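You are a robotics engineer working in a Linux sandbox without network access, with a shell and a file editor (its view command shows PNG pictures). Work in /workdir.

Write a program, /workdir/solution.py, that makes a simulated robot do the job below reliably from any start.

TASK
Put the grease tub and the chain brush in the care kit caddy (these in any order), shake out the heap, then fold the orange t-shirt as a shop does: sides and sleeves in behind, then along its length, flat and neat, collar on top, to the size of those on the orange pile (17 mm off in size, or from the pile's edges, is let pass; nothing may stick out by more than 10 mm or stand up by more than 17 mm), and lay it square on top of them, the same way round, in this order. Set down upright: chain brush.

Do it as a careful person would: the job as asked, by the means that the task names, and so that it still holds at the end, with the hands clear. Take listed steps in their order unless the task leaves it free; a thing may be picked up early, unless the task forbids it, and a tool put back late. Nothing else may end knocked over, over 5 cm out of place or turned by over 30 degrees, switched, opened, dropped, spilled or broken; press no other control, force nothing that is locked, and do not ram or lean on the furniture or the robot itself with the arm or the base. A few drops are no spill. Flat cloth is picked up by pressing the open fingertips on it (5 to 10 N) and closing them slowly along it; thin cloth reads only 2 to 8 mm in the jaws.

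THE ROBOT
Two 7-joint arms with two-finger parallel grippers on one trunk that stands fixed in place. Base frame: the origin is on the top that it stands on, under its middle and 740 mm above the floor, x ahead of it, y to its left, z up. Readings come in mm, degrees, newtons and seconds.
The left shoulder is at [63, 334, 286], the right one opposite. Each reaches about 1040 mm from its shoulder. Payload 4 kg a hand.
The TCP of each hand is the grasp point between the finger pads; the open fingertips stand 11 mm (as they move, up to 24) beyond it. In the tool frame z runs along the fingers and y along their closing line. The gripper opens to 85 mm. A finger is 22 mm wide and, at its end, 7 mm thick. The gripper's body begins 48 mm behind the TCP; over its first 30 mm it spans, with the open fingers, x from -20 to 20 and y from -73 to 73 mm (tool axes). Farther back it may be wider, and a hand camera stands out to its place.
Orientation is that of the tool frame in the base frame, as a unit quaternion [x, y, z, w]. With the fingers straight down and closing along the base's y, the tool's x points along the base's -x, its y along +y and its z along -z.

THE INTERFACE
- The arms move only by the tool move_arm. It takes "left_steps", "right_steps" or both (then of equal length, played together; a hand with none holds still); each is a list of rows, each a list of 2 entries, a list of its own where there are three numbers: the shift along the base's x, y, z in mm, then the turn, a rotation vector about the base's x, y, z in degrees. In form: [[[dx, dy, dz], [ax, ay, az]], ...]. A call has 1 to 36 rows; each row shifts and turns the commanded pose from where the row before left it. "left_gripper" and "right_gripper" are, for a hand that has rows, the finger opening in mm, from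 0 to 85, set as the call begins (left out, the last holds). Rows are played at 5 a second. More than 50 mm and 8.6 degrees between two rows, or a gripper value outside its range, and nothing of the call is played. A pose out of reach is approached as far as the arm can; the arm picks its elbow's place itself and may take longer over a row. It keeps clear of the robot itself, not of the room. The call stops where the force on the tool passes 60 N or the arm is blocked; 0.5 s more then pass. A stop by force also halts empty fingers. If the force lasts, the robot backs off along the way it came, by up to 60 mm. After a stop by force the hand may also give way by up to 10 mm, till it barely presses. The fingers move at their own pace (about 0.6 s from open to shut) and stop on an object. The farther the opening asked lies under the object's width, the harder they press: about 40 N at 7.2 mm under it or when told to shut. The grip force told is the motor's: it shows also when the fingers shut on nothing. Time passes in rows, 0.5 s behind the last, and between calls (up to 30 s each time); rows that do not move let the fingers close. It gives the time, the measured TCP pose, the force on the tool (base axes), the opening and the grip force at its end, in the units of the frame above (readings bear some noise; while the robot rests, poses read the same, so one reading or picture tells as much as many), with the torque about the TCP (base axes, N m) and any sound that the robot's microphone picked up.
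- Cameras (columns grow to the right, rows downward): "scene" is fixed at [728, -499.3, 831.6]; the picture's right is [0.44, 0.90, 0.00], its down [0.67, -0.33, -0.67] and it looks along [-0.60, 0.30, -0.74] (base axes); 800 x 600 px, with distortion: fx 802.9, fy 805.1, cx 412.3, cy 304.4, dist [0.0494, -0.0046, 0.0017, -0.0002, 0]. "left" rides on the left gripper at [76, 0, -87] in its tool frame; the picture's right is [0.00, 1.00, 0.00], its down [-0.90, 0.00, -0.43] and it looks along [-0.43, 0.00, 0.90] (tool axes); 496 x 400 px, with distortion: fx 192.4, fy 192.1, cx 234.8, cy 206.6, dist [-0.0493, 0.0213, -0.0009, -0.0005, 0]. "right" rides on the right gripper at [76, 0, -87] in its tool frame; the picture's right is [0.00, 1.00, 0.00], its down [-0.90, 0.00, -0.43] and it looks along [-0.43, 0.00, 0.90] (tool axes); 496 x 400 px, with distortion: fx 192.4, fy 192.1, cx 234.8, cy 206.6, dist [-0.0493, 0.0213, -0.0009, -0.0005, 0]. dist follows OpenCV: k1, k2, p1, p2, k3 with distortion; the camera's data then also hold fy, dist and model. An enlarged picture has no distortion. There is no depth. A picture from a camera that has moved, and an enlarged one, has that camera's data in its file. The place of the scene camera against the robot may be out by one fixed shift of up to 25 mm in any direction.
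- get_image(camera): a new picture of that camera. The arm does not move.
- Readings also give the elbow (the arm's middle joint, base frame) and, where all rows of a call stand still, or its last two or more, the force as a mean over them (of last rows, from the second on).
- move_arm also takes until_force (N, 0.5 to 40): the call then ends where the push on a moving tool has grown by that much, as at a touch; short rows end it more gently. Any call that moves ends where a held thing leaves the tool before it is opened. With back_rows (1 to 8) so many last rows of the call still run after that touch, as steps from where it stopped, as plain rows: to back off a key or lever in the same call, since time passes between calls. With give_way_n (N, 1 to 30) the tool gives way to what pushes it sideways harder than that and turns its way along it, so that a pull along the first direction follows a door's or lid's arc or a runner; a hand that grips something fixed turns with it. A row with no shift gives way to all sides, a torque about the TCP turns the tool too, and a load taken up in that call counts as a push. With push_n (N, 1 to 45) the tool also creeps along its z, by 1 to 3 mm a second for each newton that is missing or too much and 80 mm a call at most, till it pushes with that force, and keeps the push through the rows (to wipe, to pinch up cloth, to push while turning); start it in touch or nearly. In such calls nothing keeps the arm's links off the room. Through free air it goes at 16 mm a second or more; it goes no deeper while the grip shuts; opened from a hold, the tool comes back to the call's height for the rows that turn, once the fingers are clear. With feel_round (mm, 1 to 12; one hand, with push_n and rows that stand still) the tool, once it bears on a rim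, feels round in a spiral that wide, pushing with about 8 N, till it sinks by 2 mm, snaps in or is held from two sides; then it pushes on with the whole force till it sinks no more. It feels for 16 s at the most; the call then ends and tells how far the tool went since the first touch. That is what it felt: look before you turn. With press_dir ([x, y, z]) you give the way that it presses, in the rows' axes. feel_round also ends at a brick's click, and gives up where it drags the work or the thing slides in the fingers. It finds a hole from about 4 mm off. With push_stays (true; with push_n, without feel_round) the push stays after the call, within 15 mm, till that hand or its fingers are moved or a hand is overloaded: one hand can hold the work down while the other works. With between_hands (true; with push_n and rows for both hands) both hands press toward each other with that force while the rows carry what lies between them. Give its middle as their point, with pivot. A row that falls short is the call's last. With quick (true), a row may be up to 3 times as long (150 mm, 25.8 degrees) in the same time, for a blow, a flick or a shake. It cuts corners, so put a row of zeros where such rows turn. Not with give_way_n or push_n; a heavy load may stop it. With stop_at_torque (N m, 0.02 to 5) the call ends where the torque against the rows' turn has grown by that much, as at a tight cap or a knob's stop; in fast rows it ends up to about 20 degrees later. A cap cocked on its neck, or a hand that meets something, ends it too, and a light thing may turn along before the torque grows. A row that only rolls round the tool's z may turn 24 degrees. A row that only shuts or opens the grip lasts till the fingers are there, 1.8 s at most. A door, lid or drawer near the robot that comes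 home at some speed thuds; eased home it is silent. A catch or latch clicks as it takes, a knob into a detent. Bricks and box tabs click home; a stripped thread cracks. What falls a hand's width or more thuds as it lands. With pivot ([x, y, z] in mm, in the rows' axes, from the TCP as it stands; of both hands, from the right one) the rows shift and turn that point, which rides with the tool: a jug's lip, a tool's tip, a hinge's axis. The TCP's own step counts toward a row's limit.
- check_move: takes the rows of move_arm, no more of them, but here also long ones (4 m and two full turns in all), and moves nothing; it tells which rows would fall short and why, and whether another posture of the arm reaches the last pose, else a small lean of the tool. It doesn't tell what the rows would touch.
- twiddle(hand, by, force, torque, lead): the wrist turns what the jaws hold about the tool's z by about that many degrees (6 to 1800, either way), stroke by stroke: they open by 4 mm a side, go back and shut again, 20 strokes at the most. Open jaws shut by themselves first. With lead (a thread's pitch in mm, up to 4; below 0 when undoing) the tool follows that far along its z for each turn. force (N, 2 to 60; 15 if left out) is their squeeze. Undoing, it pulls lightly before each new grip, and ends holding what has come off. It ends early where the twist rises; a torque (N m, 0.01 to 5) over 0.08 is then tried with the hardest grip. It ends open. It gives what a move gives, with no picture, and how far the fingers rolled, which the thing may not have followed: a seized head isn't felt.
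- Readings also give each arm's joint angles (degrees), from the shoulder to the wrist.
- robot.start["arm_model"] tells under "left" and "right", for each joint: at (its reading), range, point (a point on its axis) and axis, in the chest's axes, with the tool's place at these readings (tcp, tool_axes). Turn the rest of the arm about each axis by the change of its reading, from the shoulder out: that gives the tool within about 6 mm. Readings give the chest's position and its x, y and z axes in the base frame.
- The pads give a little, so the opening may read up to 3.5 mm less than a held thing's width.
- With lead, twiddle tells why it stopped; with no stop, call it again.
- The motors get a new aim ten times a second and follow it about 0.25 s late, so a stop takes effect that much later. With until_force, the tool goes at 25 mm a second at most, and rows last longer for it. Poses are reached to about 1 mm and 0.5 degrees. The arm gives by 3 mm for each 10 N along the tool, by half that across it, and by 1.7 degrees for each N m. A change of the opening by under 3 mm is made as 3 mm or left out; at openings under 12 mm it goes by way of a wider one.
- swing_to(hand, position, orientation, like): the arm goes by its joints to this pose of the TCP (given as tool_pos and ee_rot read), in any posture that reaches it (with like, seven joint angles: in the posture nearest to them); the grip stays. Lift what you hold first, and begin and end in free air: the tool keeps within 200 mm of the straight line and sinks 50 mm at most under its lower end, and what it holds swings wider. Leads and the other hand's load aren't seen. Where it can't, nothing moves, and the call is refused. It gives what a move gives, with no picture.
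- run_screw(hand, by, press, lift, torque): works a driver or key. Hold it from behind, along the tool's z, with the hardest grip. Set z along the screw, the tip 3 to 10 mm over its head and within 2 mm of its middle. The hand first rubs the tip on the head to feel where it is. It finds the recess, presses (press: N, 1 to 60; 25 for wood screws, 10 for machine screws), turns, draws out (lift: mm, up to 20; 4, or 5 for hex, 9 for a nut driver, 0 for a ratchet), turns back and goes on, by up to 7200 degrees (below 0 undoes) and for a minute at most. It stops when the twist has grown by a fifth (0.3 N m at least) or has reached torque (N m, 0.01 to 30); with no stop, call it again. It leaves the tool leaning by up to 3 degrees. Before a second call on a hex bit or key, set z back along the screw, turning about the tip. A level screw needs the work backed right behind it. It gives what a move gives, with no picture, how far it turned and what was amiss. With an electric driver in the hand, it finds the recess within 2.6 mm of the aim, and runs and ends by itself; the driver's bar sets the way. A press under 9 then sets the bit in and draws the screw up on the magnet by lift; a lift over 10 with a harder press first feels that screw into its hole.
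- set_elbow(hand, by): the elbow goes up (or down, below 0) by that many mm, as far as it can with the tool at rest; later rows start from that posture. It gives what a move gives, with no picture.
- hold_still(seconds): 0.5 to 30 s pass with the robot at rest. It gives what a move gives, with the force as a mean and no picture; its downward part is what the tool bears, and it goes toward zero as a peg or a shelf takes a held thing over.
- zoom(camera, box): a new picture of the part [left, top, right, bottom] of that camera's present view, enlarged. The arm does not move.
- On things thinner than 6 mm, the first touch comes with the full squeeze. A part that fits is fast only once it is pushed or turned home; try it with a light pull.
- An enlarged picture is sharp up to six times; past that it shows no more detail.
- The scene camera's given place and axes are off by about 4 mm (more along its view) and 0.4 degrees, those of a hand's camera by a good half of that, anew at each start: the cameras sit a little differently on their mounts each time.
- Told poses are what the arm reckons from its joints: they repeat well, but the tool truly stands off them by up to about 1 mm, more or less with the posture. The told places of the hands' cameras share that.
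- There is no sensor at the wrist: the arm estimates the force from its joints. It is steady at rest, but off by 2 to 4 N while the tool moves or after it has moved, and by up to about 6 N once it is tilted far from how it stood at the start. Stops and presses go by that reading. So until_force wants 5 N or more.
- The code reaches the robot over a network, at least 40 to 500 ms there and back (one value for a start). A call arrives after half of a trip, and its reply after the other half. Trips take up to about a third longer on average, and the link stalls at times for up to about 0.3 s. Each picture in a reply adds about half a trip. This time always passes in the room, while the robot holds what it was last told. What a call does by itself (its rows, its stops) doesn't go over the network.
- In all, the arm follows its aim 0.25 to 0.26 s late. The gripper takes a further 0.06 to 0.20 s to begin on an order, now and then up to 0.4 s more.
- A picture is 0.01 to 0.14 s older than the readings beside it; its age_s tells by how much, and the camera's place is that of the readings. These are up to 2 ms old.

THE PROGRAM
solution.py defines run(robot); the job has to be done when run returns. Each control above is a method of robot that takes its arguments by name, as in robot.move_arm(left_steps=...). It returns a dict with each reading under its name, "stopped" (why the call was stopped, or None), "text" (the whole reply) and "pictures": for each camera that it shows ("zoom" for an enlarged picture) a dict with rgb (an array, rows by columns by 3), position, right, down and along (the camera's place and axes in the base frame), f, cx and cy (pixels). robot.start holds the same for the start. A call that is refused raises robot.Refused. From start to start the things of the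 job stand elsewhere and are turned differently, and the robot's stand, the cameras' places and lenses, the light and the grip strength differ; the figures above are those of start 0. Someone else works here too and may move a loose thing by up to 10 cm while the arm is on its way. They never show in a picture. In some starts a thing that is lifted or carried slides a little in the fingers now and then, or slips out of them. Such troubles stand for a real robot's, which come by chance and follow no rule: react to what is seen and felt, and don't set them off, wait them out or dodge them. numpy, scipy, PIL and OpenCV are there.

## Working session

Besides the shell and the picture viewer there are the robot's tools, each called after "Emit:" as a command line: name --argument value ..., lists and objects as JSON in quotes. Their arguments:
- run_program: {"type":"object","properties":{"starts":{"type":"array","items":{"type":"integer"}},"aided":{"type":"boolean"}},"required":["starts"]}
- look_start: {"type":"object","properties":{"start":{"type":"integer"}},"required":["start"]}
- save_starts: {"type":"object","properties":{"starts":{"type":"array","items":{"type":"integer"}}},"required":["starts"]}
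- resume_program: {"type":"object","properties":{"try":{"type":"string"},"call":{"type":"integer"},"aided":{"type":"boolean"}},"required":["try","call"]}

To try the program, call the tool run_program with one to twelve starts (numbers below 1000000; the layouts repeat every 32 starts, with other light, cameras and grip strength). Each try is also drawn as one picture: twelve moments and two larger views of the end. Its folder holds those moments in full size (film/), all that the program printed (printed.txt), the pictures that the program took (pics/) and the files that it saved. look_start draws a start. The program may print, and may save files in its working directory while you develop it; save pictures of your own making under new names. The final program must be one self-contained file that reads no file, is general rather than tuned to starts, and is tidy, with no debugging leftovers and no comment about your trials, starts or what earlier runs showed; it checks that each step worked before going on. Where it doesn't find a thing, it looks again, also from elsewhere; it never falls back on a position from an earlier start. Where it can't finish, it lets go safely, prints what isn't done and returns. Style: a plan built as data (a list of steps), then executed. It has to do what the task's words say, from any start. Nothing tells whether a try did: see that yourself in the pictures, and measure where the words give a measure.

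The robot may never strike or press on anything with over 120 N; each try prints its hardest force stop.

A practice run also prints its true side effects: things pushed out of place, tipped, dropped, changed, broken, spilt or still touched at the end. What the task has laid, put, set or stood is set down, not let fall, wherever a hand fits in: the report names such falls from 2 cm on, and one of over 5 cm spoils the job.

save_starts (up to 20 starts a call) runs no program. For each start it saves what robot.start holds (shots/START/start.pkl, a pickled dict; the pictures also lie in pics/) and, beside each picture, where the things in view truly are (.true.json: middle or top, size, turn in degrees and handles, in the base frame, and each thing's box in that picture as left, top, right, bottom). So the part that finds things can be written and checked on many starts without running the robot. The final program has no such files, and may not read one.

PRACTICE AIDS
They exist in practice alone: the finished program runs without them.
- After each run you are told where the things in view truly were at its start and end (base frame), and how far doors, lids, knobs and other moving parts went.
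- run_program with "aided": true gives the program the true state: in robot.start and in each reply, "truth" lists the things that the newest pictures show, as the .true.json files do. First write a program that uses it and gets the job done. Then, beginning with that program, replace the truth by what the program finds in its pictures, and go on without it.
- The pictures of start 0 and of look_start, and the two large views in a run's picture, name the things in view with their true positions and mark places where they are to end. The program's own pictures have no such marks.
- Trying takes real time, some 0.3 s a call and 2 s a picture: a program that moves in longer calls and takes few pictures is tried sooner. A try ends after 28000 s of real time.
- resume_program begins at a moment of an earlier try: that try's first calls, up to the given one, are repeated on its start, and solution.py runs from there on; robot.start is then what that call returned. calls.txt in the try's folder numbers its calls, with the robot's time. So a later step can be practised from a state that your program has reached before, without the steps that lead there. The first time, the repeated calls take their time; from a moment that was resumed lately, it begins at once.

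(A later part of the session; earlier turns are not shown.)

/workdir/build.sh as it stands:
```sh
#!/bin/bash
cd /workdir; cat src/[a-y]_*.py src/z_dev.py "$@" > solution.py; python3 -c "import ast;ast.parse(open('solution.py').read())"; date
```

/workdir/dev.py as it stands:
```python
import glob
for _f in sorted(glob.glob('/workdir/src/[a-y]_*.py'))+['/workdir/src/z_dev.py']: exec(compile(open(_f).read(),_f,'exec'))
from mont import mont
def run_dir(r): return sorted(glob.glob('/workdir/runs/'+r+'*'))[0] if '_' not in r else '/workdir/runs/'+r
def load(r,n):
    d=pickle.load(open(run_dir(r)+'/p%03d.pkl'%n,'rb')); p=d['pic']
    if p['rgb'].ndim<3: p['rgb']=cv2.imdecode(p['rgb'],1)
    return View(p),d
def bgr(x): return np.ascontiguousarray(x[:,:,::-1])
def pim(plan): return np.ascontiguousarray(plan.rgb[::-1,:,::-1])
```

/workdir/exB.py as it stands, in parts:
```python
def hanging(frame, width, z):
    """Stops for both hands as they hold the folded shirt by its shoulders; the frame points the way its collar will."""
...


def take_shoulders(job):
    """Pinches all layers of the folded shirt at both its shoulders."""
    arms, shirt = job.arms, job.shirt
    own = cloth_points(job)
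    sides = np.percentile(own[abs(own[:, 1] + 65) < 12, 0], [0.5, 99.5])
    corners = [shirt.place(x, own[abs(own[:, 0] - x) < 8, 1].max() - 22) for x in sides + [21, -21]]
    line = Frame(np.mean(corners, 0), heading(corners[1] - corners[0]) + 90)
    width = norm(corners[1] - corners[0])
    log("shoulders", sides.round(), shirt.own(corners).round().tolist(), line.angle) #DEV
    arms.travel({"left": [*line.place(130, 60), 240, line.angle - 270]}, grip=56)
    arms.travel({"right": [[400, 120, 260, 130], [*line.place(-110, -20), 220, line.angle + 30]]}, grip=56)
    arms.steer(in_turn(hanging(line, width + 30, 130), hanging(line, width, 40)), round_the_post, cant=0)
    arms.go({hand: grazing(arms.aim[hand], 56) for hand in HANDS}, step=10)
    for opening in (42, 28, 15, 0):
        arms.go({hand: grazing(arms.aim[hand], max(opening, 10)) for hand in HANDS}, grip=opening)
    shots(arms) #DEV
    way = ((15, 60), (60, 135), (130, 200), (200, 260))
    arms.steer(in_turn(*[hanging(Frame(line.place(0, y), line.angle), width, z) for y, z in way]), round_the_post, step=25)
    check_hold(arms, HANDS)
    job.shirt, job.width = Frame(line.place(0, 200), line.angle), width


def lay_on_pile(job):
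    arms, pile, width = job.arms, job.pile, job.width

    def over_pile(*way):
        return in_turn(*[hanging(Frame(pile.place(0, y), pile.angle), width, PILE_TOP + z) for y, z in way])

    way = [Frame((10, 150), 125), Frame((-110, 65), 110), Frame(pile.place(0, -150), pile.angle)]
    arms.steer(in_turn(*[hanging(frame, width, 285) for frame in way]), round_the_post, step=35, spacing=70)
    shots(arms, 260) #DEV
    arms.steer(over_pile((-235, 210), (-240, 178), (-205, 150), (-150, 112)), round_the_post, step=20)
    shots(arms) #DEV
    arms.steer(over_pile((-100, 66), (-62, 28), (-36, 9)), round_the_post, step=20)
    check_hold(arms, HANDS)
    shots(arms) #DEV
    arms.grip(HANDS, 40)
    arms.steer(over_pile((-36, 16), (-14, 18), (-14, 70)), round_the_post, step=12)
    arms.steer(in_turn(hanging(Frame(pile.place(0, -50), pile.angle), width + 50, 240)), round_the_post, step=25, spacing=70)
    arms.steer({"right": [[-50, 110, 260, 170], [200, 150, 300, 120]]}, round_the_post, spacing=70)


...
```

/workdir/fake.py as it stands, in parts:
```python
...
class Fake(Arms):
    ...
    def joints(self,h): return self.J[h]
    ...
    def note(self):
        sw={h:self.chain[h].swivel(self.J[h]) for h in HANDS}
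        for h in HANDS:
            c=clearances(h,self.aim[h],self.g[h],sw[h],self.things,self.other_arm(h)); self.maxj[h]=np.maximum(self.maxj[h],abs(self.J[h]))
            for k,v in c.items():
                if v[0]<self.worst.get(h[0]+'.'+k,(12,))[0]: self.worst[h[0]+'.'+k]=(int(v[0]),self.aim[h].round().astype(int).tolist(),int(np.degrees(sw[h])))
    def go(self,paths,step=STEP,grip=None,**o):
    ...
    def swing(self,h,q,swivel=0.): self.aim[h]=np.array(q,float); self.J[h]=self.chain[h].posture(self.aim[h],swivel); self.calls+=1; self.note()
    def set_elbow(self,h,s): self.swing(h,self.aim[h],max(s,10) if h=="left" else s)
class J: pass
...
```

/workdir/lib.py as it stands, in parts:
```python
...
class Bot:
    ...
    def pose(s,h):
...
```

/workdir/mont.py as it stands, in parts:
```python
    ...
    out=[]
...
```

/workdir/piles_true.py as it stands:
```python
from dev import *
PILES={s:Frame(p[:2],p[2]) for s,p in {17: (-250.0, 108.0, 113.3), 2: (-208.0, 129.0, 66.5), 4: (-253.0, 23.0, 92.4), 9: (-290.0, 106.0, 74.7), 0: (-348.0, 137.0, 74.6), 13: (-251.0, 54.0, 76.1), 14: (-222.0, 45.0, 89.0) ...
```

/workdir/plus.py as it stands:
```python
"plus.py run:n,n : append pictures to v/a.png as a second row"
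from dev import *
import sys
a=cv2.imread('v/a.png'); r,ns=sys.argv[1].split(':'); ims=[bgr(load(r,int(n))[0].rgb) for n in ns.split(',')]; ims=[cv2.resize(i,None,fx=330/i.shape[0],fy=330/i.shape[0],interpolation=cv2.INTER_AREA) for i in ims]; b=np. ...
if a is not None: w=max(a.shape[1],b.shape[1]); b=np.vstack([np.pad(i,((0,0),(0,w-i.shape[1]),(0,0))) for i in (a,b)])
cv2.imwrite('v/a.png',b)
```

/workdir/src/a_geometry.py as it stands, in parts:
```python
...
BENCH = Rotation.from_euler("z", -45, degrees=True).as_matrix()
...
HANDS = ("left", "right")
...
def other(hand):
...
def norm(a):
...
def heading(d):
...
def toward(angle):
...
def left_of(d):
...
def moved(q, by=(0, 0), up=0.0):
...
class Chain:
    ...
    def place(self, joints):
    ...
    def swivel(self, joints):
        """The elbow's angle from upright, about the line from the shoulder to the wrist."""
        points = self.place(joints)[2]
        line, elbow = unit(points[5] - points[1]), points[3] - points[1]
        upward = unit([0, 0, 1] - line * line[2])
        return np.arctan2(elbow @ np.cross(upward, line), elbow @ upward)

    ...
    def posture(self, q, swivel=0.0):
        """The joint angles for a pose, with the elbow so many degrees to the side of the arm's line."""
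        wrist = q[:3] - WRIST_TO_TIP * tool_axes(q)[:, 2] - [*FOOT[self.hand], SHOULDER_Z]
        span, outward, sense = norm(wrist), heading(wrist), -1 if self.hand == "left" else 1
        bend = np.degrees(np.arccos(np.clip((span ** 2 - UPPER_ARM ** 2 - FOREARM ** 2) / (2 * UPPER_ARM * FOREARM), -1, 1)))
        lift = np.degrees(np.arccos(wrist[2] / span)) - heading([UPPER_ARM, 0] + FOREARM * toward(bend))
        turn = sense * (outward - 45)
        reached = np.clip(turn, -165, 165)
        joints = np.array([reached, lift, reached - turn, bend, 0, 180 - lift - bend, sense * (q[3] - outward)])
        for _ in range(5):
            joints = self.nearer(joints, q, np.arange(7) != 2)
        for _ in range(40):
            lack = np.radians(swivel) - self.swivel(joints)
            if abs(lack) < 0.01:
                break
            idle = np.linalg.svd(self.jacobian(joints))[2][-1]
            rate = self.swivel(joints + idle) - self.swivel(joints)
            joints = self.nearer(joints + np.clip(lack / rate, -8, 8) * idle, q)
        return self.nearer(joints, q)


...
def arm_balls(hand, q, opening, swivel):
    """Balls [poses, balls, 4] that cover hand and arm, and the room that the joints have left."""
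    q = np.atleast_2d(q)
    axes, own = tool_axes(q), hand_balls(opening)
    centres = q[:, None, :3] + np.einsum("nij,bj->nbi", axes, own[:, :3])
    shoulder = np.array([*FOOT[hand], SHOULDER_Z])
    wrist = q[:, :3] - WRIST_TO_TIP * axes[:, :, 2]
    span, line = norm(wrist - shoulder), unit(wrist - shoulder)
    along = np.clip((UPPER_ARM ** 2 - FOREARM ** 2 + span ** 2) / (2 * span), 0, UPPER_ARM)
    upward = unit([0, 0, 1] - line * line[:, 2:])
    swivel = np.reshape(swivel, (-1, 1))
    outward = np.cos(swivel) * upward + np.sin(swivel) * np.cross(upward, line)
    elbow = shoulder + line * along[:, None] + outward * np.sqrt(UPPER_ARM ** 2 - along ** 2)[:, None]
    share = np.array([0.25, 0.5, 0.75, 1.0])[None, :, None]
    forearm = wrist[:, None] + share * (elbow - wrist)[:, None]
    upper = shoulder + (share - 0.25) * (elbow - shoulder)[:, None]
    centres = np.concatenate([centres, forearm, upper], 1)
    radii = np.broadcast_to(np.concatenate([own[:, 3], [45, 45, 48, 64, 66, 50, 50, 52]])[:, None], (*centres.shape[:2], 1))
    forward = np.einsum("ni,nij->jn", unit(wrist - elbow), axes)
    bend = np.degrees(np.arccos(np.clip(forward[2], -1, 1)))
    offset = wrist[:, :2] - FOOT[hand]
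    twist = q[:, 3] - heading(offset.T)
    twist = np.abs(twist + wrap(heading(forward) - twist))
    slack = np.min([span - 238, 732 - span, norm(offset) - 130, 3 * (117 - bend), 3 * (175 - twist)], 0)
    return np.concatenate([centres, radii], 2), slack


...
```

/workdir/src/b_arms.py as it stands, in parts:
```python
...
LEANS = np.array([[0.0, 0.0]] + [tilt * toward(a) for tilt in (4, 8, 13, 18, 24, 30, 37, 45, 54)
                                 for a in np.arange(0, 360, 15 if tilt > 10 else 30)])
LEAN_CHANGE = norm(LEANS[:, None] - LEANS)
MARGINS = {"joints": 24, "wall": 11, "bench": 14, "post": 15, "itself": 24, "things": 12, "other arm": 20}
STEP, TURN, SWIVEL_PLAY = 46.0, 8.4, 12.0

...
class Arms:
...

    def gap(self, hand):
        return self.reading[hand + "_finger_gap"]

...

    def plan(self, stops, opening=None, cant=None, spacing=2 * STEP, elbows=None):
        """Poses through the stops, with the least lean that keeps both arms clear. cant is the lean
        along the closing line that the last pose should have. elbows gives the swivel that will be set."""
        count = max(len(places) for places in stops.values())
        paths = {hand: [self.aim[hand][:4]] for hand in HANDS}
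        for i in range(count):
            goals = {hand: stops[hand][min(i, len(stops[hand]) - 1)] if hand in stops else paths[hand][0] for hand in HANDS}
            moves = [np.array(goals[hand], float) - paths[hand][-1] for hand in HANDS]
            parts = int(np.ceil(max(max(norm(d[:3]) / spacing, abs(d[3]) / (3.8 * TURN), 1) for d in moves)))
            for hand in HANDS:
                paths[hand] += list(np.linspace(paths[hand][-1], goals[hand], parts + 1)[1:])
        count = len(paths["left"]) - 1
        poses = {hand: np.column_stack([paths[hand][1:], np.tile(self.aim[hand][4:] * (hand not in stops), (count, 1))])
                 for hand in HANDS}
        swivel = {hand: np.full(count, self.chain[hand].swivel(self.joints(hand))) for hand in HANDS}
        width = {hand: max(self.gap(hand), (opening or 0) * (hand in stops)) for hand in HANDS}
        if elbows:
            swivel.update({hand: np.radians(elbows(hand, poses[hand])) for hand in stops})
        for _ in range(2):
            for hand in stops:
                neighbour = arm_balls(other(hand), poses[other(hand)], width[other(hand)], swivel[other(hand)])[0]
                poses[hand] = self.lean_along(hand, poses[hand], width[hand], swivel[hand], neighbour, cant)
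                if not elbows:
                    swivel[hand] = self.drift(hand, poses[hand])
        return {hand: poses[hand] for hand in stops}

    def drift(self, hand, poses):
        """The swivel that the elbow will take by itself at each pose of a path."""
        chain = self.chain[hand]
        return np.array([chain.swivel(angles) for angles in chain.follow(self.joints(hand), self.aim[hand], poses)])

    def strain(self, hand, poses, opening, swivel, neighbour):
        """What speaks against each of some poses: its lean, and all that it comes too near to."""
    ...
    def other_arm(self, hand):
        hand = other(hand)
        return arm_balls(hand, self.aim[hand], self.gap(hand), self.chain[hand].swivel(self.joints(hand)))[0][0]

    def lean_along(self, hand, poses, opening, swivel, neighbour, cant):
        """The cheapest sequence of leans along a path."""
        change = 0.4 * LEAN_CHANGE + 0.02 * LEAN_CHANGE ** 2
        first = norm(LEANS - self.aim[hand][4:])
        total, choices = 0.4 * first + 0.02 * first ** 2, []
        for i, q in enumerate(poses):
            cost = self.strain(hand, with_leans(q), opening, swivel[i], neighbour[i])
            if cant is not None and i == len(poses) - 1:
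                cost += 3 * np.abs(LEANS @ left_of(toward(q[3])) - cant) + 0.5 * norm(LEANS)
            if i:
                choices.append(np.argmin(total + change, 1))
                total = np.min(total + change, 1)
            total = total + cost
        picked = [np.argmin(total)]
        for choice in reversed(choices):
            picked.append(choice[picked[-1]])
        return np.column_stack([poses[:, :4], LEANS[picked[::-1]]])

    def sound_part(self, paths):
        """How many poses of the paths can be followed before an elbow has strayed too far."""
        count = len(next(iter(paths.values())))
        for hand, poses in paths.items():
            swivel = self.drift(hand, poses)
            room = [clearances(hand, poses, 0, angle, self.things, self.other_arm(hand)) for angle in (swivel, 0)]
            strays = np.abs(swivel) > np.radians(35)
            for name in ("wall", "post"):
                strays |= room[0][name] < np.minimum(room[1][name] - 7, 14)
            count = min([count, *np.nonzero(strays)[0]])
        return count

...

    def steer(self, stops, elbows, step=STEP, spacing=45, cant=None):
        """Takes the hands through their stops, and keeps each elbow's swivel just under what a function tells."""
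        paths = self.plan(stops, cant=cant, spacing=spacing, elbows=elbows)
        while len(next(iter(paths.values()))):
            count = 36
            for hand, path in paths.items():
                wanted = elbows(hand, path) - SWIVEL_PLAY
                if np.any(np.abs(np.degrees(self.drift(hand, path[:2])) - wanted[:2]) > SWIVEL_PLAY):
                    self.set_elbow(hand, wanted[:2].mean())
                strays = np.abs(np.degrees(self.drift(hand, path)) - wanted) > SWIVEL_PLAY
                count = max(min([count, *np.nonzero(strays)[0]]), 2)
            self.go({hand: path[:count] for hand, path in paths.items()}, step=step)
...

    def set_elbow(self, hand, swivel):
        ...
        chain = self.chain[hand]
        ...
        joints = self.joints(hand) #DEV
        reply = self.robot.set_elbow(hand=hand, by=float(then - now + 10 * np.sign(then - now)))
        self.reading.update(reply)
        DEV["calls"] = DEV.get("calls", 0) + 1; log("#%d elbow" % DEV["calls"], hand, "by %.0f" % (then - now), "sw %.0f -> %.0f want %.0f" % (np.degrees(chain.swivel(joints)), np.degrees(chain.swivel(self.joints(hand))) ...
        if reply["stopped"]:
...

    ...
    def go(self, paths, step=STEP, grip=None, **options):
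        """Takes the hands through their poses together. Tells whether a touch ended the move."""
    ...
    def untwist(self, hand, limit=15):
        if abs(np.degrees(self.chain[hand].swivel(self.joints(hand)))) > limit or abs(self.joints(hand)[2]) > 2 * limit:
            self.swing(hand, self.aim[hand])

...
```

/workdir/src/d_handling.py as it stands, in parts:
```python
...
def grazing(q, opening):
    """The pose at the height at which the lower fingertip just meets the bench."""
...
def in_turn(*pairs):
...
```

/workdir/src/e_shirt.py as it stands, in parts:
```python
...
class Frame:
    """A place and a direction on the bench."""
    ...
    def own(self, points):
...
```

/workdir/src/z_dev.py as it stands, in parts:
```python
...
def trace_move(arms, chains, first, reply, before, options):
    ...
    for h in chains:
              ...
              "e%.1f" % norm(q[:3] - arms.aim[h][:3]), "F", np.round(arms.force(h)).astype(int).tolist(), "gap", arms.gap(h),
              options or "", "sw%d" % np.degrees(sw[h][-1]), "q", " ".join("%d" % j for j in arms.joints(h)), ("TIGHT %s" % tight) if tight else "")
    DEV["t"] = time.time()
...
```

```bash
cd /workdir && grep -c pic runs/051_start9/log.txt; ./two.sh 051_start9 4,6,8,10; grep "^#" runs/051_start9/log.txt | grep -v pic | sed -n 14,26p | cut -c1-100
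```

```text
18
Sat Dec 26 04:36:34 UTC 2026
resumed 030_start9 lay the shirt on the pile 104 229.3
shoulders [-86. 102.] [[-65.0, -44.0], [81.0, -37.0]] 163.59539982666945
PILE 12
#133 elbow right by -35 sw -41 -> -59 want -54 [ 78.  53. -77.  79.  29.  66. -26.] 275.9 [ 0.9 -0.4  0.7 -0.3  0.1  0.1]  []
#137 elbow right by -40 sw -52 -> -69 want -65 [ 80.  62. -83.  77.  53.  81. -35.] 279.8 [ 0.5  0.2  0.6 -0.1 -0.2  0.2]  []
#142 elbow left by 14 sw 19 -> 12 want 5 [173.  28. -24. 124.  26.  50.  24.] 286.5 [-0.6 -1.2  2.8 -0.2  0.1  0.3]  []
#144 elbow right by 37 sw -64 -> -48 want -52 [ 80.  55. -59.  72.  46.  77. -18.] 291.1 [ 0.7  1.6 -1.2  0.1 -0.2 -0.2]  []
051_start9:12,14,16 1.7s pct 5,25,50,75,95,99.5 [18. 24. 29. 34. 40. 44.]
#115 l  1 r 14 t251.3 [310, 104, 9, -106, 5, 17] e5.5 F [-2, 2, 10] gap 14.9  sw-6 q 80 51 9 84 13 4
#115 r  1 r 14 t251.3 [351, 245, 6, 253, 0, 0] e6.8 F [0, -2, 14] gap 13.9  sw-74 q -6 75 -81 105 77
#116 l  1 r 11 t252.5 [311, 104, 9, -106, 5, 18] e5.9 F [0, 0, 10] gap 7.3  sw-6 q 80 51 9 84 13 50 
#116 r  1 r 11 t252.5 [350, 246, 7, 253, 0, 0] e7.2 F [0, 0, 14] gap 7.6  sw-74 q -5 75 -81 105 77 7
#119 l 10 r 24 t255.6 [230, 127, 157, -106, 5, 17] e0.7 F [2, -1, -3] gap 6.3  sw-4 q 84 29 10 95 14
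#119 r 10 r 24 t255.6 [271, 268, 157, 254, 0, 0] e0.8 F [0, -1, 0] gap 6.3  sw-72 q 4 61 -90 93 61 8
#120 elbow right by 60 sw -73 -> -56 want -57 [  5.  52. -77.  94.  51.  78. 119.] 257.0 [ 0.2 -0.1 
#121 l  8 r 21 t259.3 [140, 152, 239, -106, 4, 18] e1.2 F [1, 0, -2] gap 6.3  sw-1 q 87 13 8 103 16 
#121 r  8 r 21 t259.3 [182, 293, 241, 254, 0, 0] e1.3 F [0, -1, 0] gap 6.3  sw-55 q 19 47 -76 77 45 
#122 elbow right by 36 sw -55 -> -36 want -41 [ 25.  38. -57.  78.  31.  81. 128.] 260.9 [-0.  -0.8 
#123 l  2 r 12 t261.9 [117, 159, 259, -106, 5, 17] e1.2 F [-1, 0, -2] gap 6.3  sw-1 q 88 9 7 104 16 
#123 r  2 r 12 t261.9 [160, 300, 261, 253, 0, 0] e1.3 F [0, -2, 0] gap 6.3  sw-37 q 29 38 -56 72 30 
#124 l  6 r 11 t263.9 [-51, 107, 284, -145, 16, 9] e1.3 F [1, -2, 0] gap 5.9  sw-2 q 110 -9 -8 117 1
```

View /workdir/v/a.png

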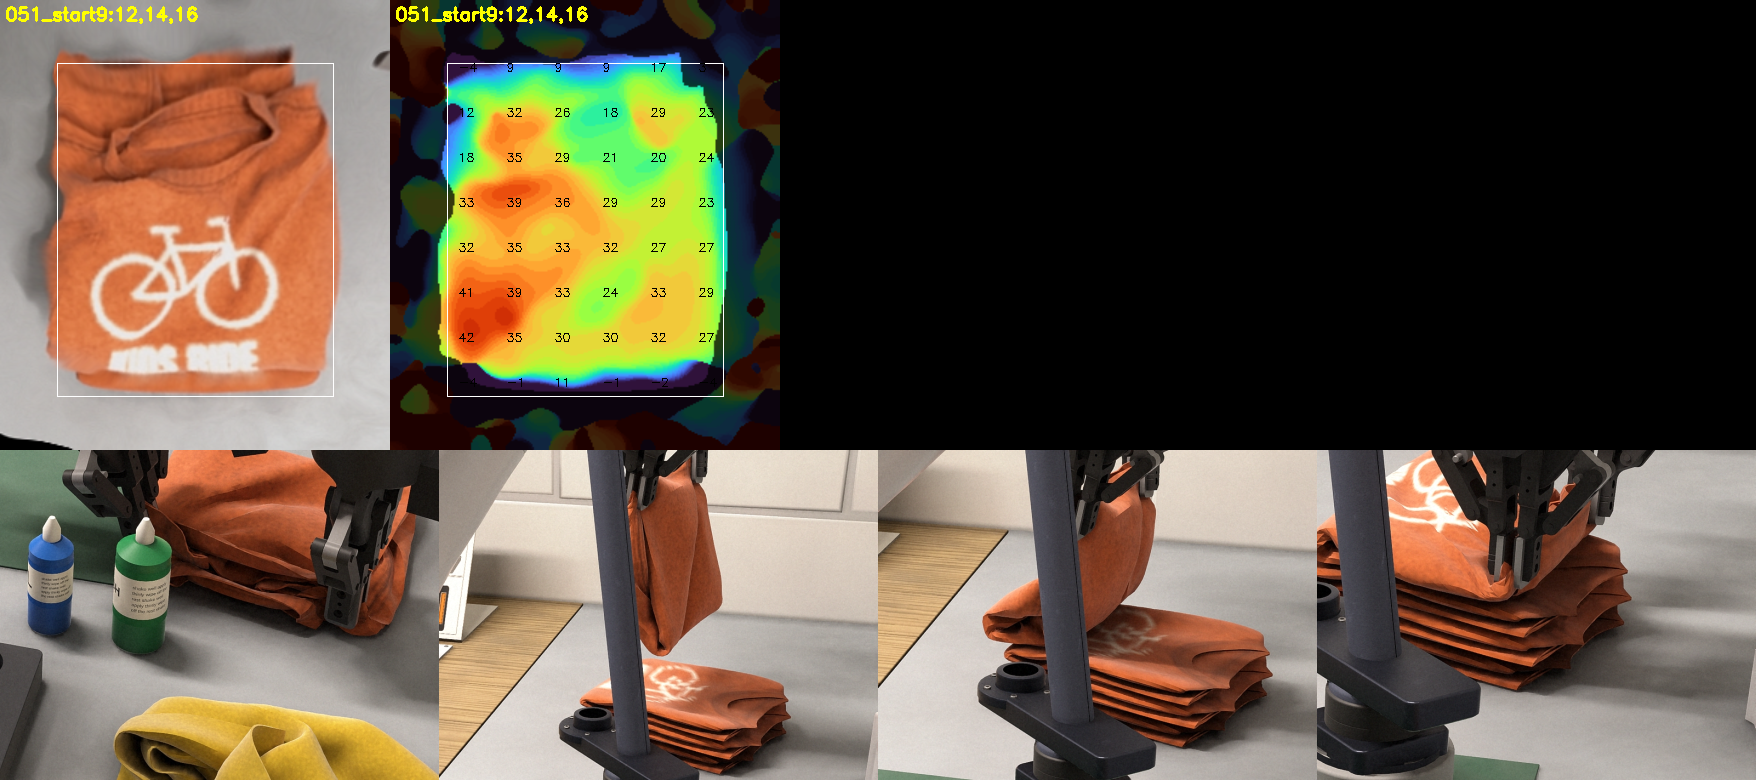

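```bash
cd /workdir && python3 - <<'E'
s=open('exB.py').read()
s=s.replace(".max() - 22) for x",".max() - 20) for x").replace("grip=56","grip=48").replace("grazing(arms.aim[hand], 56)","grazing(arms.aim[hand], 48)")
s=s.replace("""    for opening in (42, 28, 15, 0):
        arms.go({hand: grazing(arms.aim[hand], max(opening, 10)) for hand in HANDS}, grip=opening)
""","""    for opening, by in ((37, 5), (26, 5), (15, 5), (0, 3)):
        arms.go({hand: grazing(moved(arms.aim[hand], by * line.along), max(opening, 10)) for hand in HANDS}, grip=opening)
""")
s=s.replace("way = ((15, 60), (60, 135), (130, 200), (200, 260))","way = ((33, 60), (75, 135), (140, 200), (200, 260))")
s=s.replace("(-235, 210), (-240, 178), (-205, 150), (-150, 112)","(-235, 210), (-240, 178), (-210, 150), (-160, 110)")
s=s.replace("(-100, 66), (-62, 28), (-36, 9)","(-112, 66), (-76, 28), (-52, 9)")
s=s.replace("(-36, 16), (-14, 18), (-14, 70)","(-50, 16), (-4, 16), (-4, 70)")
open('exB.py','w').write(s)
E
./build.sh states_.py exB.py
```

```text
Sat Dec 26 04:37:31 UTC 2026
```

Emit:
resume_program --try "030_start9" --call 104 --aided true

```text
start 9: the program ran to its end; ended at 308 s after 55 calls; force stops 0; side effects: none; picture: runs/052_start9/film.png
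truly, at the start (base frame, mm): grease tub middle [285.0, -294.0, 19.0], turned -27.0 degrees; care kit caddy top [304.0, -471.0, 4.0], turned -45.0 degrees; chain brush middle [216.0, -347.0, 18.0], turned -57.0 degrees; orange t-shirt middle [384.0, -10.0, 22.0], its own corners (two of the hem, then the upper outer ends) [[329.0, -1.0, 3.0], [391.0, -8.0, 2.0], [376.0, -80.0, 1.0], [412.0, 110.0, 2.0]], the middle of its top edge [442.0, -7.0, 2.0], 22% lying open; care kit caddy middle [334.0, -441.0, 11.0], turned -45.0 degrees; wash bottle middle [364.0, -206.0, 49.0], turned -45.0 degrees; yellow polishing cloth middle [517.0, -226.0, 16.0], its own corners [[541.0, -240.0, 1.0], [475.0, -301.0, 1.0], [583.0, -285.0, 48.0], [618.0, -148.0, 1.0]], 27% lying open; oil bottle middle [320.0, -250.0, 44.0], turned -45.0 degrees
truly, at the end (base frame, mm): grease tub middle [354.0, -462.0, 23.0], turned -27.0 degrees; care kit caddy top [304.0, -471.0, 4.0], turned -45.0 degrees; chain brush middle [270.0, -468.0, 22.0], turned -56.0 degrees; orange t-shirt middle [-240.0, 220.0, 76.0], its own corners (two of the hem, then the upper outer ends) [[-162.0, 294.0, 75.0], [-148.0, 260.0, 72.0], [-242.0, 222.0, 67.0], [-210.0, 218.0, 81.0]], the middle of its top edge [-159.0, 271.0, 79.0], 28% lying open; folded orange t-shirt middle [-220.0, 227.0, 52.0], turned -61.0 degrees; folded orange t-shirt middle [-208.0, 227.0, 31.0], turned -60.0 degrees; folded orange t-shirt middle [-218.0, 230.0, 10.0], turned -63.0 degrees; wash bottle middle [364.0, -206.0, 49.0], turned -45.0 degrees; oil bottle middle [320.0, -250.0, 44.0], turned -45.0 degrees
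```

```bash
cd /workdir && sed -i 's/^rm -f v\/a.png v\/b.png; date; \(.*\)grep "TIGHT\\|>" |/rm -f v\/a.png v\/b.png; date; \1grep -v elbow | grep "TIGHT\\|>" |/' two.sh; ./two.sh 052_start9 2,4,10,18; grep "^#" runs/052_start9/log.txt | grep -v "pic\|elbow" | sed -n 14,19p | cut -c1-80
```

```text
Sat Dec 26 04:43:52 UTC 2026
resumed 030_start9 lay the shirt on the pile 104 229.3
shoulders [-86. 102.] [[-65.0, -42.0], [81.0, -35.0]] 163.59926107676313
PILE 12
052_start9:12,14,16 1.6s pct 5,25,50,75,95,99.5 [14. 20. 26. 32. 38. 42.]
#115 r  1 r 11 t251.3 [341, 249, 6, 253, 0, 0] e6.4 F [3, -2, 14] gap 8.2  sw-73
#116 l  1 r 13 t252.6 [297, 108, 9, -106, 5, 17] e6.4 F [3, 0, 8] gap 7.9  sw-6 
#116 r  1 r 13 t252.6 [337, 250, 6, 253, 0, 0] e6.1 F [3, -1, 12] gap 6.9  sw-73
#119 l 10 r 20 t255.9 [218, 130, 157, -106, 5, 17] e1.1 F [0, 1, 0] gap 6.9  sw-
#119 r 10 r 20 t255.9 [261, 271, 158, 253, 0, 0] e1.2 F [0, 0, 0] gap 6.3  sw-72
#121 l  6 r 19 t259.1 [148, 151, 230, -106, 5, 17] e1.1 F [0, 0, -3] gap 6.9  sw
```

View /workdir/v/a.png

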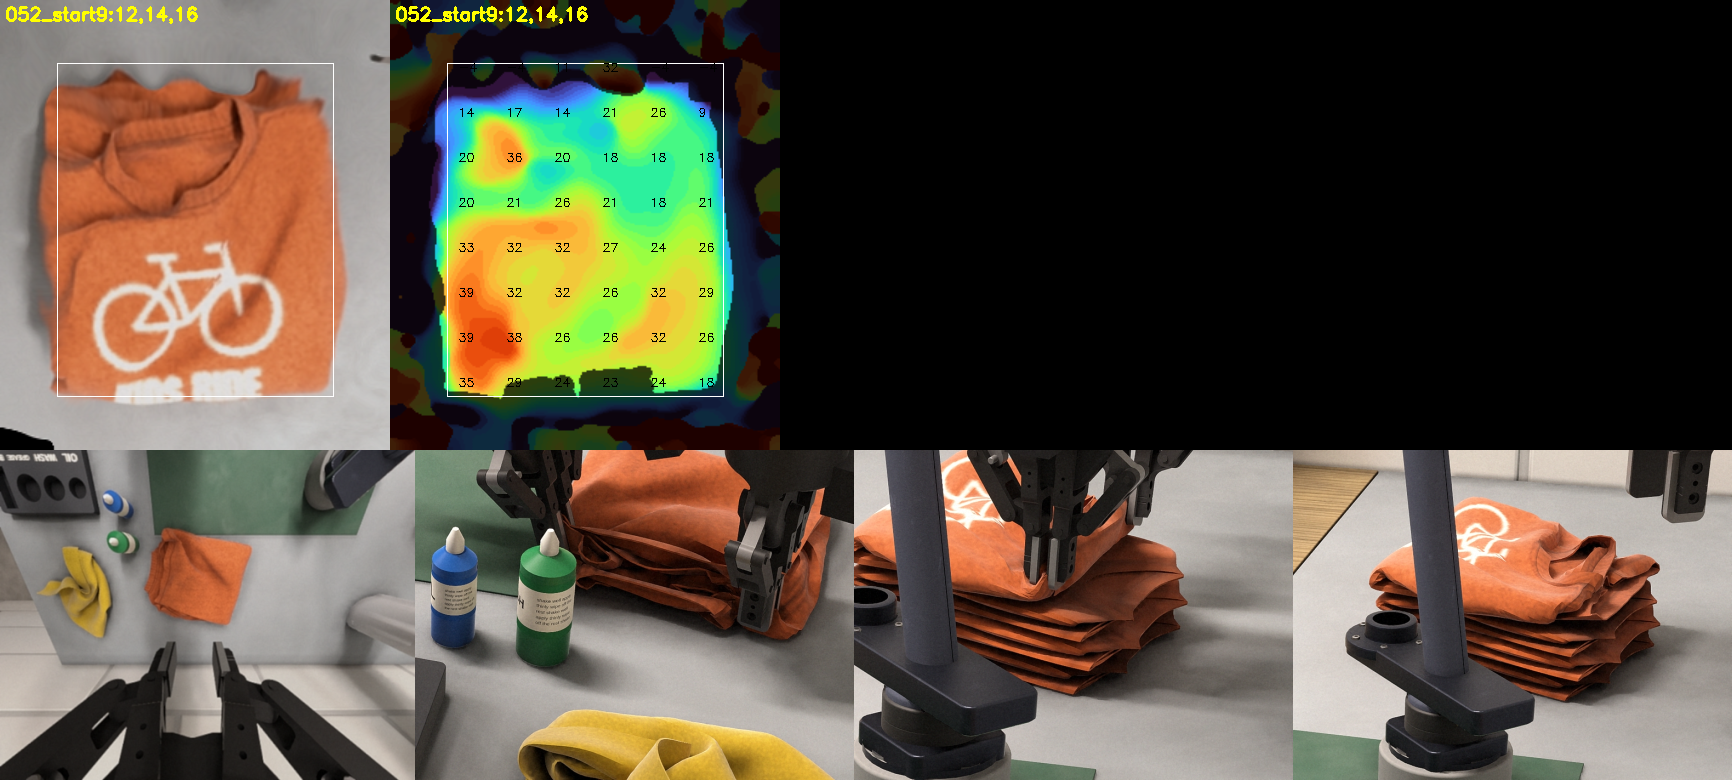

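```bash
cd /workdir && cat > own.py <<'E'
"own.py run n frame: truth corners in a frame"
from dev import *
import sys
def corners(r,n):
    T=load(r,n)[1]['truth']; t=[t for t in T if t['name']=='orange t-shirt'][0]
    return np.array([BENCH.T@c for c in t['own_corners']+[t['neck']]]),t,T
if __name__=='__main__':
    r=sys.argv[1]; S=[eval(l) for l in open('runs/030_start9/states.txt')]; F=Frame(*[s for s in S if 'lay the shirt on' in s['name']][0]['shirt'])
    c,t,T=corners(r,2); print(np.c_[F.own(c[:,:2]),c[:,2]].round().tolist(), t)
    c,t,T=corners(r,12); p=[t for t in T if t['name'].startswith('folded') and t['centre'][2]>45][0]; print(p); print(t)
    F=Frame((BENCH.T@p['centre'])[:2],135+p['yaw']); print(np.c_[F.own(c[:,:2]),c[:,2]].round().tolist())
E
python3 own.py 052_start9; python3 stages.py 030 0.7 abcd 9
```

```text
[[-18.0, -30.0, 18.0], [30.0, -33.0, 10.0], [-2.0, -113.0, 25.0], [14.0, -76.0, 12.0], [9.0, -3.0, 2.0]] {'name': 'orange t-shirt', 'centre': [310.0, -42.0, 15.0], 'corners': [[435.0, -90.0, 14.0], [332.0, 90.0, 10.0], [184.0, -21.0, 12.0], [290.0, -166.0, 38.0]], 'top_z': 45.0, 'own_corners': [[340.0, -133.0, 18.0], [379.0, -106.0, 10.0], [310.0, -54.0, 25.0], [343.0, -78.0, 12.0]], 'lies_open': 0.28, 'neck': [377.0, -143.0, 2.0]}
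{'name': 'folded orange t-shirt', 'centre': [-220.0, 227.0, 52.0], 'size': [189.0, 229.0, 21.0], 'yaw': -61.0, 'tilt': 0, 'foot_top_z': [42.0, 62.0]}
{'name': 'orange t-shirt', 'centre': [-240.0, 220.0, 76.0], 'corners': [[-104.0, 213.0, 74.0], [-184.0, 357.0, 63.0], [-362.0, 259.0, 69.0], [-271.0, 98.0, 75.0]], 'top_z': 108.0, 'own_corners': [[-162.0, 294.0, 75.0], [-148.0, 260.0, 72.0], [-242.0, 222.0, 67.0], [-210.0, 218.0, 81.0]], 'lies_open': 0.28, 'neck': [-159.0, 271.0, 79.0]}
[[30.0, 83.0, 75.0], [-6.0, 79.0, 72.0], [6.0, -22.0, 67.0], [-13.0, 4.0, 81.0], [9.0, 75.0, 79.0]]
```

View /workdir/v/a.png

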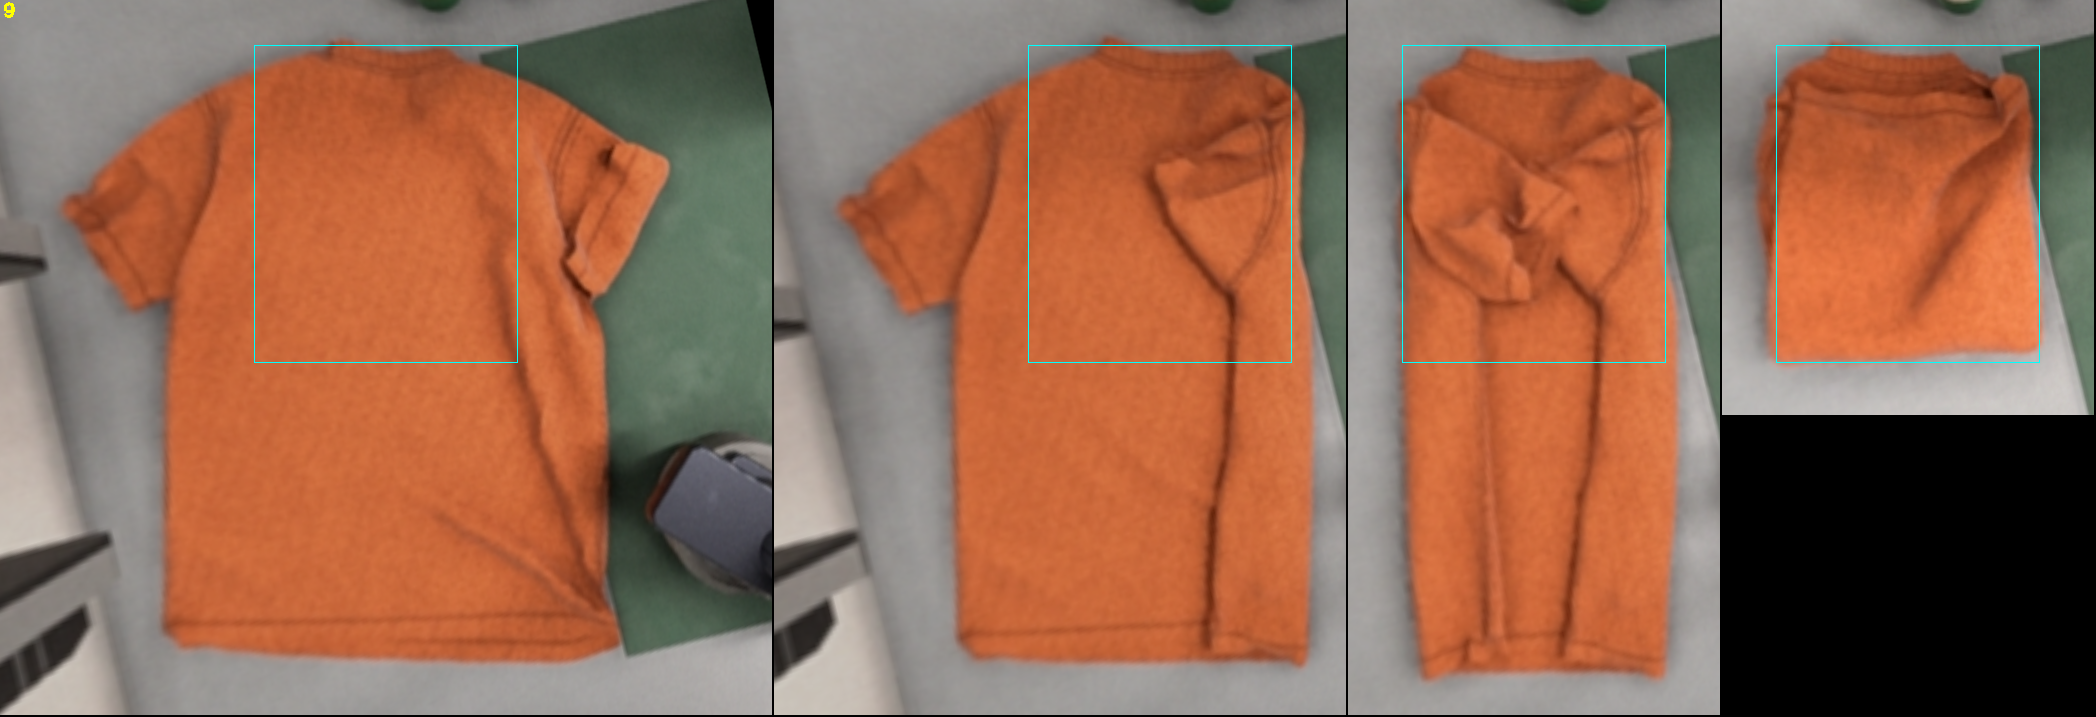

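```bash
cd /workdir && python3 - <<'E'
p='src/b_arms.py'; s=open(p).read()
a=s.index("    def plan(self, stops"); b=s.index("    def drift(self")
s=s[:a]+'''    def plan(self, stops, opening=None, cant=None, spacing=2 * STEP, steered=False):
        """Poses through the stops, with the least lean that keeps both arms clear. cant is the lean along the
        closing line that the last pose should have. In a steered plan, each pose ends with its elbow's swivel."""
        count = max(len(places) for places in stops.values())
        paths = {hand: [self.aim[hand][:4]] for hand in HANDS}
        for i in range(count):
            goals = {hand: stops[hand][min(i, len(stops[hand]) - 1)] if hand in stops else paths[hand][0] for hand in HANDS}
            moves = [np.array(goals[hand], float) - paths[hand][-1] for hand in HANDS]
            parts = int(np.ceil(max(max(norm(d[:3]) / spacing, abs(d[3]) / (3.8 * TURN), 1) for d in moves)))
            for hand in HANDS:
                paths[hand] += list(np.linspace(paths[hand][-1], goals[hand], parts + 1)[1:])
        count = len(paths["left"]) - 1
        poses = {hand: np.column_stack([paths[hand][1:], np.tile(self.aim[hand][4:] * (hand not in stops), (count, 1))])
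                 for hand in HANDS}
        swivel = {hand: np.full(count, self.swivel(hand)) for hand in HANDS}
        width = {hand: max(self.gap(hand), (opening or 0) * (hand in stops)) for hand in HANDS}
        for _ in range(2):
            for hand in sorted(stops, reverse=steered):
                neighbour = arm_balls(other(hand), poses[other(hand)], width[other(hand)], swivel[other(hand)])[0]
                choices = np.tile(SWIVELS[hand], (count, 1)) if steered else swivel[hand][:, None]
                poses[hand], swivel[hand] = self.lean_along(hand, poses[hand], width[hand], choices, neighbour, cant)
                if not steered:
                    swivel[hand] = self.drift(hand, poses[hand])
        return {hand: np.column_stack([poses[hand], swivel[hand]]) if steered else poses[hand] for hand in stops}

'''+s[b:]
a=s.index("    def lean_along("); b=s.index("    def sound_part(")
s=s[:a]+'''    def lean_along(self, hand, poses, opening, swivels, neighbour, cant):
        """The cheapest sequence of leans along a path, and of the swivels that are open to each pose."""
        def effort(lean, swivel):
            return 0.4 * lean + 0.02 * lean ** 2 + 0.15 * np.abs(swivel)

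        option, leans = np.divmod(np.arange(swivels.shape[1] * len(LEANS)), len(LEANS))
        leans, angles = LEANS[leans], swivels[0, option]
        change = effort(norm(leans[:, None] - leans), angles[:, None] - angles).astype(np.float32)
        total, choices = effort(norm(leans - self.aim[hand][4:]), angles - self.swivel(hand)), []
        plays = (-SWIVEL_PLAY, SWIVEL_PLAY) if swivels.shape[1] > 1 else (0,)
        for i, q in enumerate(poses):
            states = np.column_stack([np.tile(q[:4], (len(leans), 1)), leans])
            cost = np.mean([self.strain(hand, states, opening, swivels[i, option] + play, neighbour[i]) for play in plays], 0)
            if cant is not None and i == len(poses) - 1:
                cost += 3 * np.abs(leans @ left_of(toward(q[3])) - cant) + 0.5 * norm(leans)
            if i:
                ways = total.astype(np.float32) + change
                choices.append(np.argmin(ways, 1))
                total = np.min(ways, 1)
            total = total + cost
        picked = [np.argmin(total)]
        for choice in reversed(choices):
            picked.append(choice[picked[-1]])
        picked = picked[::-1]
        return np.column_stack([poses[:, :4], leans[picked]]), swivels[np.arange(len(poses)), option[picked]]

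'''+s[b:]
a=s.index("    def steer("); b=s.index("    def set_elbow(")
s=s[:a]+'''    def steer(self, stops, step=STEP, spacing=45, cant=None):
        """Takes the hands through their stops, with the elbows set so that the arms bend round what is in their way."""
        paths = self.plan(stops, cant=cant, spacing=spacing, steered=True)
        while len(next(iter(paths.values()))):
            count = 36
            for hand, path in paths.items():
                if np.any(np.abs(self.drift(hand, path[:2, :6]) - path[:2, 6]) > SWIVEL_PLAY + 3):
                    self.set_elbow(hand, path[:2, 6].mean())
                strays = np.abs(self.drift(hand, path[:, :6]) - path[:, 6]) > SWIVEL_PLAY + 3
                count = max(min([count, *np.nonzero(strays)[0]]), 1)
            self.go({hand: path[:count, :6] for hand, path in paths.items()}, step=step)
            paths = {hand: path[count:] for hand, path in paths.items()}

'''+s[b:]
s=s.replace("LEAN_CHANGE = norm(LEANS[:, None] - LEANS)\n","").replace("STEP, TURN, SWIVEL_PLAY = 46.0, 8.4, 12.0","SWIVELS = {\"left\": (5.0,), \"right\": (-16.0, -32.0, -48.0, -64.0)}\nSTEP, TURN, SWIVEL_PLAY = 46.0, 8.4, 8.0")
s=s.replace('''    def gap(self, hand):''','''    def swivel(self, hand):
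        return self.chain[hand].swivel(self.joints(hand))

    def gap(self, hand):''')
s=s.replace("self.gap(hand), self.chain[hand].swivel(self.joints(hand)))[0][0]","self.gap(hand), self.swivel(hand))[0][0]")
s=s.replace("strays = np.abs(swivel) > np.radians(35)","strays = np.abs(swivel) > 35")
s=s.replace("if abs(np.degrees(self.chain[hand].swivel(self.joints(hand)))) > limit or","if abs(self.swivel(hand)) > limit or")
s=s.replace("(np.degrees(chain.swivel(joints)), np.degrees(chain.swivel(self.joints(hand))), swivel)","(chain.swivel(joints), chain.swivel(self.joints(hand)), swivel)")
s=s.replace("by=float(then - now + 10 * np.sign(then - now))","by=float(then - now + 5 * np.sign(then - now))")
open(p,'w').write(s)
p='src/a_geometry.py'; s=open(p).read()
s=s.replace("return np.arctan2(elbow @ np.cross(upward, line), elbow @ upward)","return heading([elbow @ upward, elbow @ np.cross(upward, line)])")
s=s.replace("""            lack = np.radians(swivel) - self.swivel(joints)
            if abs(lack) < 0.01:""","""            lack = swivel - self.swivel(joints)
            if abs(lack) < 0.6:""")
s=s.replace("    swivel = np.reshape(swivel, (-1, 1))","    swivel = np.radians(np.reshape(swivel, (-1, 1)))")
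open(p,'w').write(s)
p='src/z_dev.py'; s=open(p).read()
s=s.replace('"sw%d" % np.degrees(sw[h][-1])','"sw%d" % sw[h][-1]'); open(p,'w').write(s)
p='fake.py'; s=open(p).read()
s=s.replace("int(np.degrees(sw[h]))","int(sw[h])").replace('max(s,10) if h=="left" else s','s'); open(p,'w').write(s)
p='exB.py'; s=open(p).read()
s=s.replace(", round_the_post","")
s=s.replace("""    way = [Frame((10, 150), 125), Frame((-110, 65), 110), Frame(pile.place(0, -150), pile.angle)]
    arms.steer(in_turn(*[hanging(frame, width, 285) for frame in way]), step=35, spacing=70)
""","""    way = [Frame((10, 160), 125), Frame((-120, 90), 110), Frame((pile.origin[0] - 10, 40), (pile.angle + 100) / 2), Frame(pile.place(0, -130), pile.angle)]
    arms.steer(in_turn(*[hanging(frame, width, z) for frame, z in zip(way, (250, 270, 270, 270))]), step=35)
""").replace("(-235, 210)","(-235, 205)")
open(p,'w').write(s)
E
grep -n "np.degrees\|np.radians" src/b_arms.py | cut -c1-140; cat > fakeB.py <<'E'
src=open('/workdir/fake.py').read().split("if __name__")[0]; exec(src)
import sys,os
if os.path.exists('/workdir/exB.py'): exec(open('/workdir/exB.py').read())
for i,(u,v,a) in enumerate([(-208,-84,66),(-208,-84,113),(-208,34,66),(-208,34,113),(-376,-84,66),(-376,-84,113),(-376,34,66),(-376,34,113)]): PILES[100+i]=Frame(np.array([u,v])+113*toward(a),a)
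for s,p in sorted(PILES.items()):
    if sys.argv[1:] and str(s) not in sys.argv[1:]: continue
    job=J(); M=Frame((140,215),163); st=hanging(M,154,260); job.shirt=M; job.width=154
    job.arms=A=Fake({'left':[*st['left'],*(12*toward(73))],'right':[*st['right'],*(-3*toward(73))]},{'left':0,'right':-40}); job.pile=p; t=time.time(); L=[]
    lay_on_pile.__globals__['shots']=lambda A,*a: L.append([(A.aim[h][4:]@np.c_[p.across,p.along]).round().astype(int).tolist() for h in HANDS])
    A.grip=lambda hs,o,**k: A.g.update({h:o for h in hs}); lay_on_pile(job)
    print(s,p.origin.round(),round(p.angle),A.calls,'%.0fs'%(time.time()-t),str(L).replace(' ',''),str({k:v for k,v in A.worst.items() if v[0]<6}).replace(' ',''))
E
python3 fakeB.py
```

```text
0 [-348.  137.] 75 18 4s [[[0,0],[16,-9]],[[0,0],[16,-9]],[[0,0],[16,-9]]] {}
2 [-208.  129.] 66 20 3s [[[0,0],[14,-19]],[[0,0],[9,-22]],[[-5,6],[5,-12]]] {}
4 [-253.   23.] 92 26 4s [[[-4,0],[1,-24]],[[0,0],[15,10]],[[0,0],[13,-20]]] {'r.post':(-52,[-171,-98,139,182,-14,-6],-26)}
8 [-174.   49.] 66 21 4s [[[-4,2],[-15,-34]],[[0,0],[-5,-30]],[[0,0],[-7,-44]]] {}
9 [-290.  106.] 75 18 4s [[[0,0],[16,-9]],[[0,0],[6,-23]],[[0,0],[16,-9]]] {}
13 [-251.   54.] 76 20 4s [[[0,0],[12,-21]],[[0,0],[1,-30]],[[0,0],[7,-23]]] {}
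14 [-222.   45.] 89 17 3s [[[3,-2],[-1,-37]],[[0,0],[-8,-29]],[[0,0],[6,-23]]] {}
17 [-250.  108.] 113 19 3s [[[0,0],[17,-7]],[[0,-4],[9,-22]],[[0,0],[17,-7]]] {}
18 [-190.   70.] 66 17 4s [[[0,0],[-5,-30]],[[0,0],[-5,-30]],[[0,0],[-5,-30]]] {}
20 [-306.  100.] 102 18 4s [[[0,0],[17,-6]],[[0,0],[11,-21]],[[0,0],[17,-6]]] {}
100 [-162.   19.] 66 17 4s [[[0,0],[18,2]],[[0,0],[18,-3]],[[-4,2],[-15,-34]]] {'l.otherarm':(-5,[-262,5,270,-193,0,0],0),'r.post':(-75,[-116,-37,270,166,-4,9],-5),'r.otherarm':(-5,[-114,-30,270,167,-6,2],-5)}
101 [-252.   20.] 113 23 4s [[[0,0],[9,-22]],[[0,0],[14,19]],[[0,0],[17,-7]]] {'r.post':(-60,[-142,-43,117,203,-12,1],-26)}
102 [-162.  137.] 66 17 3s [[[0,0],[3,-24]],[[0,0],[-5,-30]],[[-1,13],[1,-13]]] {}
103 [-252.  138.] 113 16 3s [[[0,0],[17,-7]],[[0,0],[15,-19]],[[0,0],[18,-2]]] {}
104 [-330.   19.] 66 19 4s [[[0,0],[9,-22]],[[0,0],[3,-30]],[[0,0],[9,-22]]] {}
105 [-420.   20.] 113 17 4s [[[0,0],[18,-2]],[[0,0],[14,-11]],[[0,0],[17,-7]]] {'l.otherarm':(4,[-488,-19,270,-162,0,0],12),'r.otherarm':(4,[-342,29,270,198,-17,-5],-43)}
106 [-330.  137.] 66 16 3s [[[0,0],[16,-7]],[[0,0],[14,-19]],[[0,0],[16,-7]]] {}
107 [-420.  138.] 113 17 3s [[[0,0],[18,3]],[[0,0],[18,-2]],[[0,0],[14,11]]] {'l.otherarm':(5,[-504,18,270,-164,0,-4],10),'r.otherarm':(5,[-356,62,270,196,-17,-5],-45)}
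```

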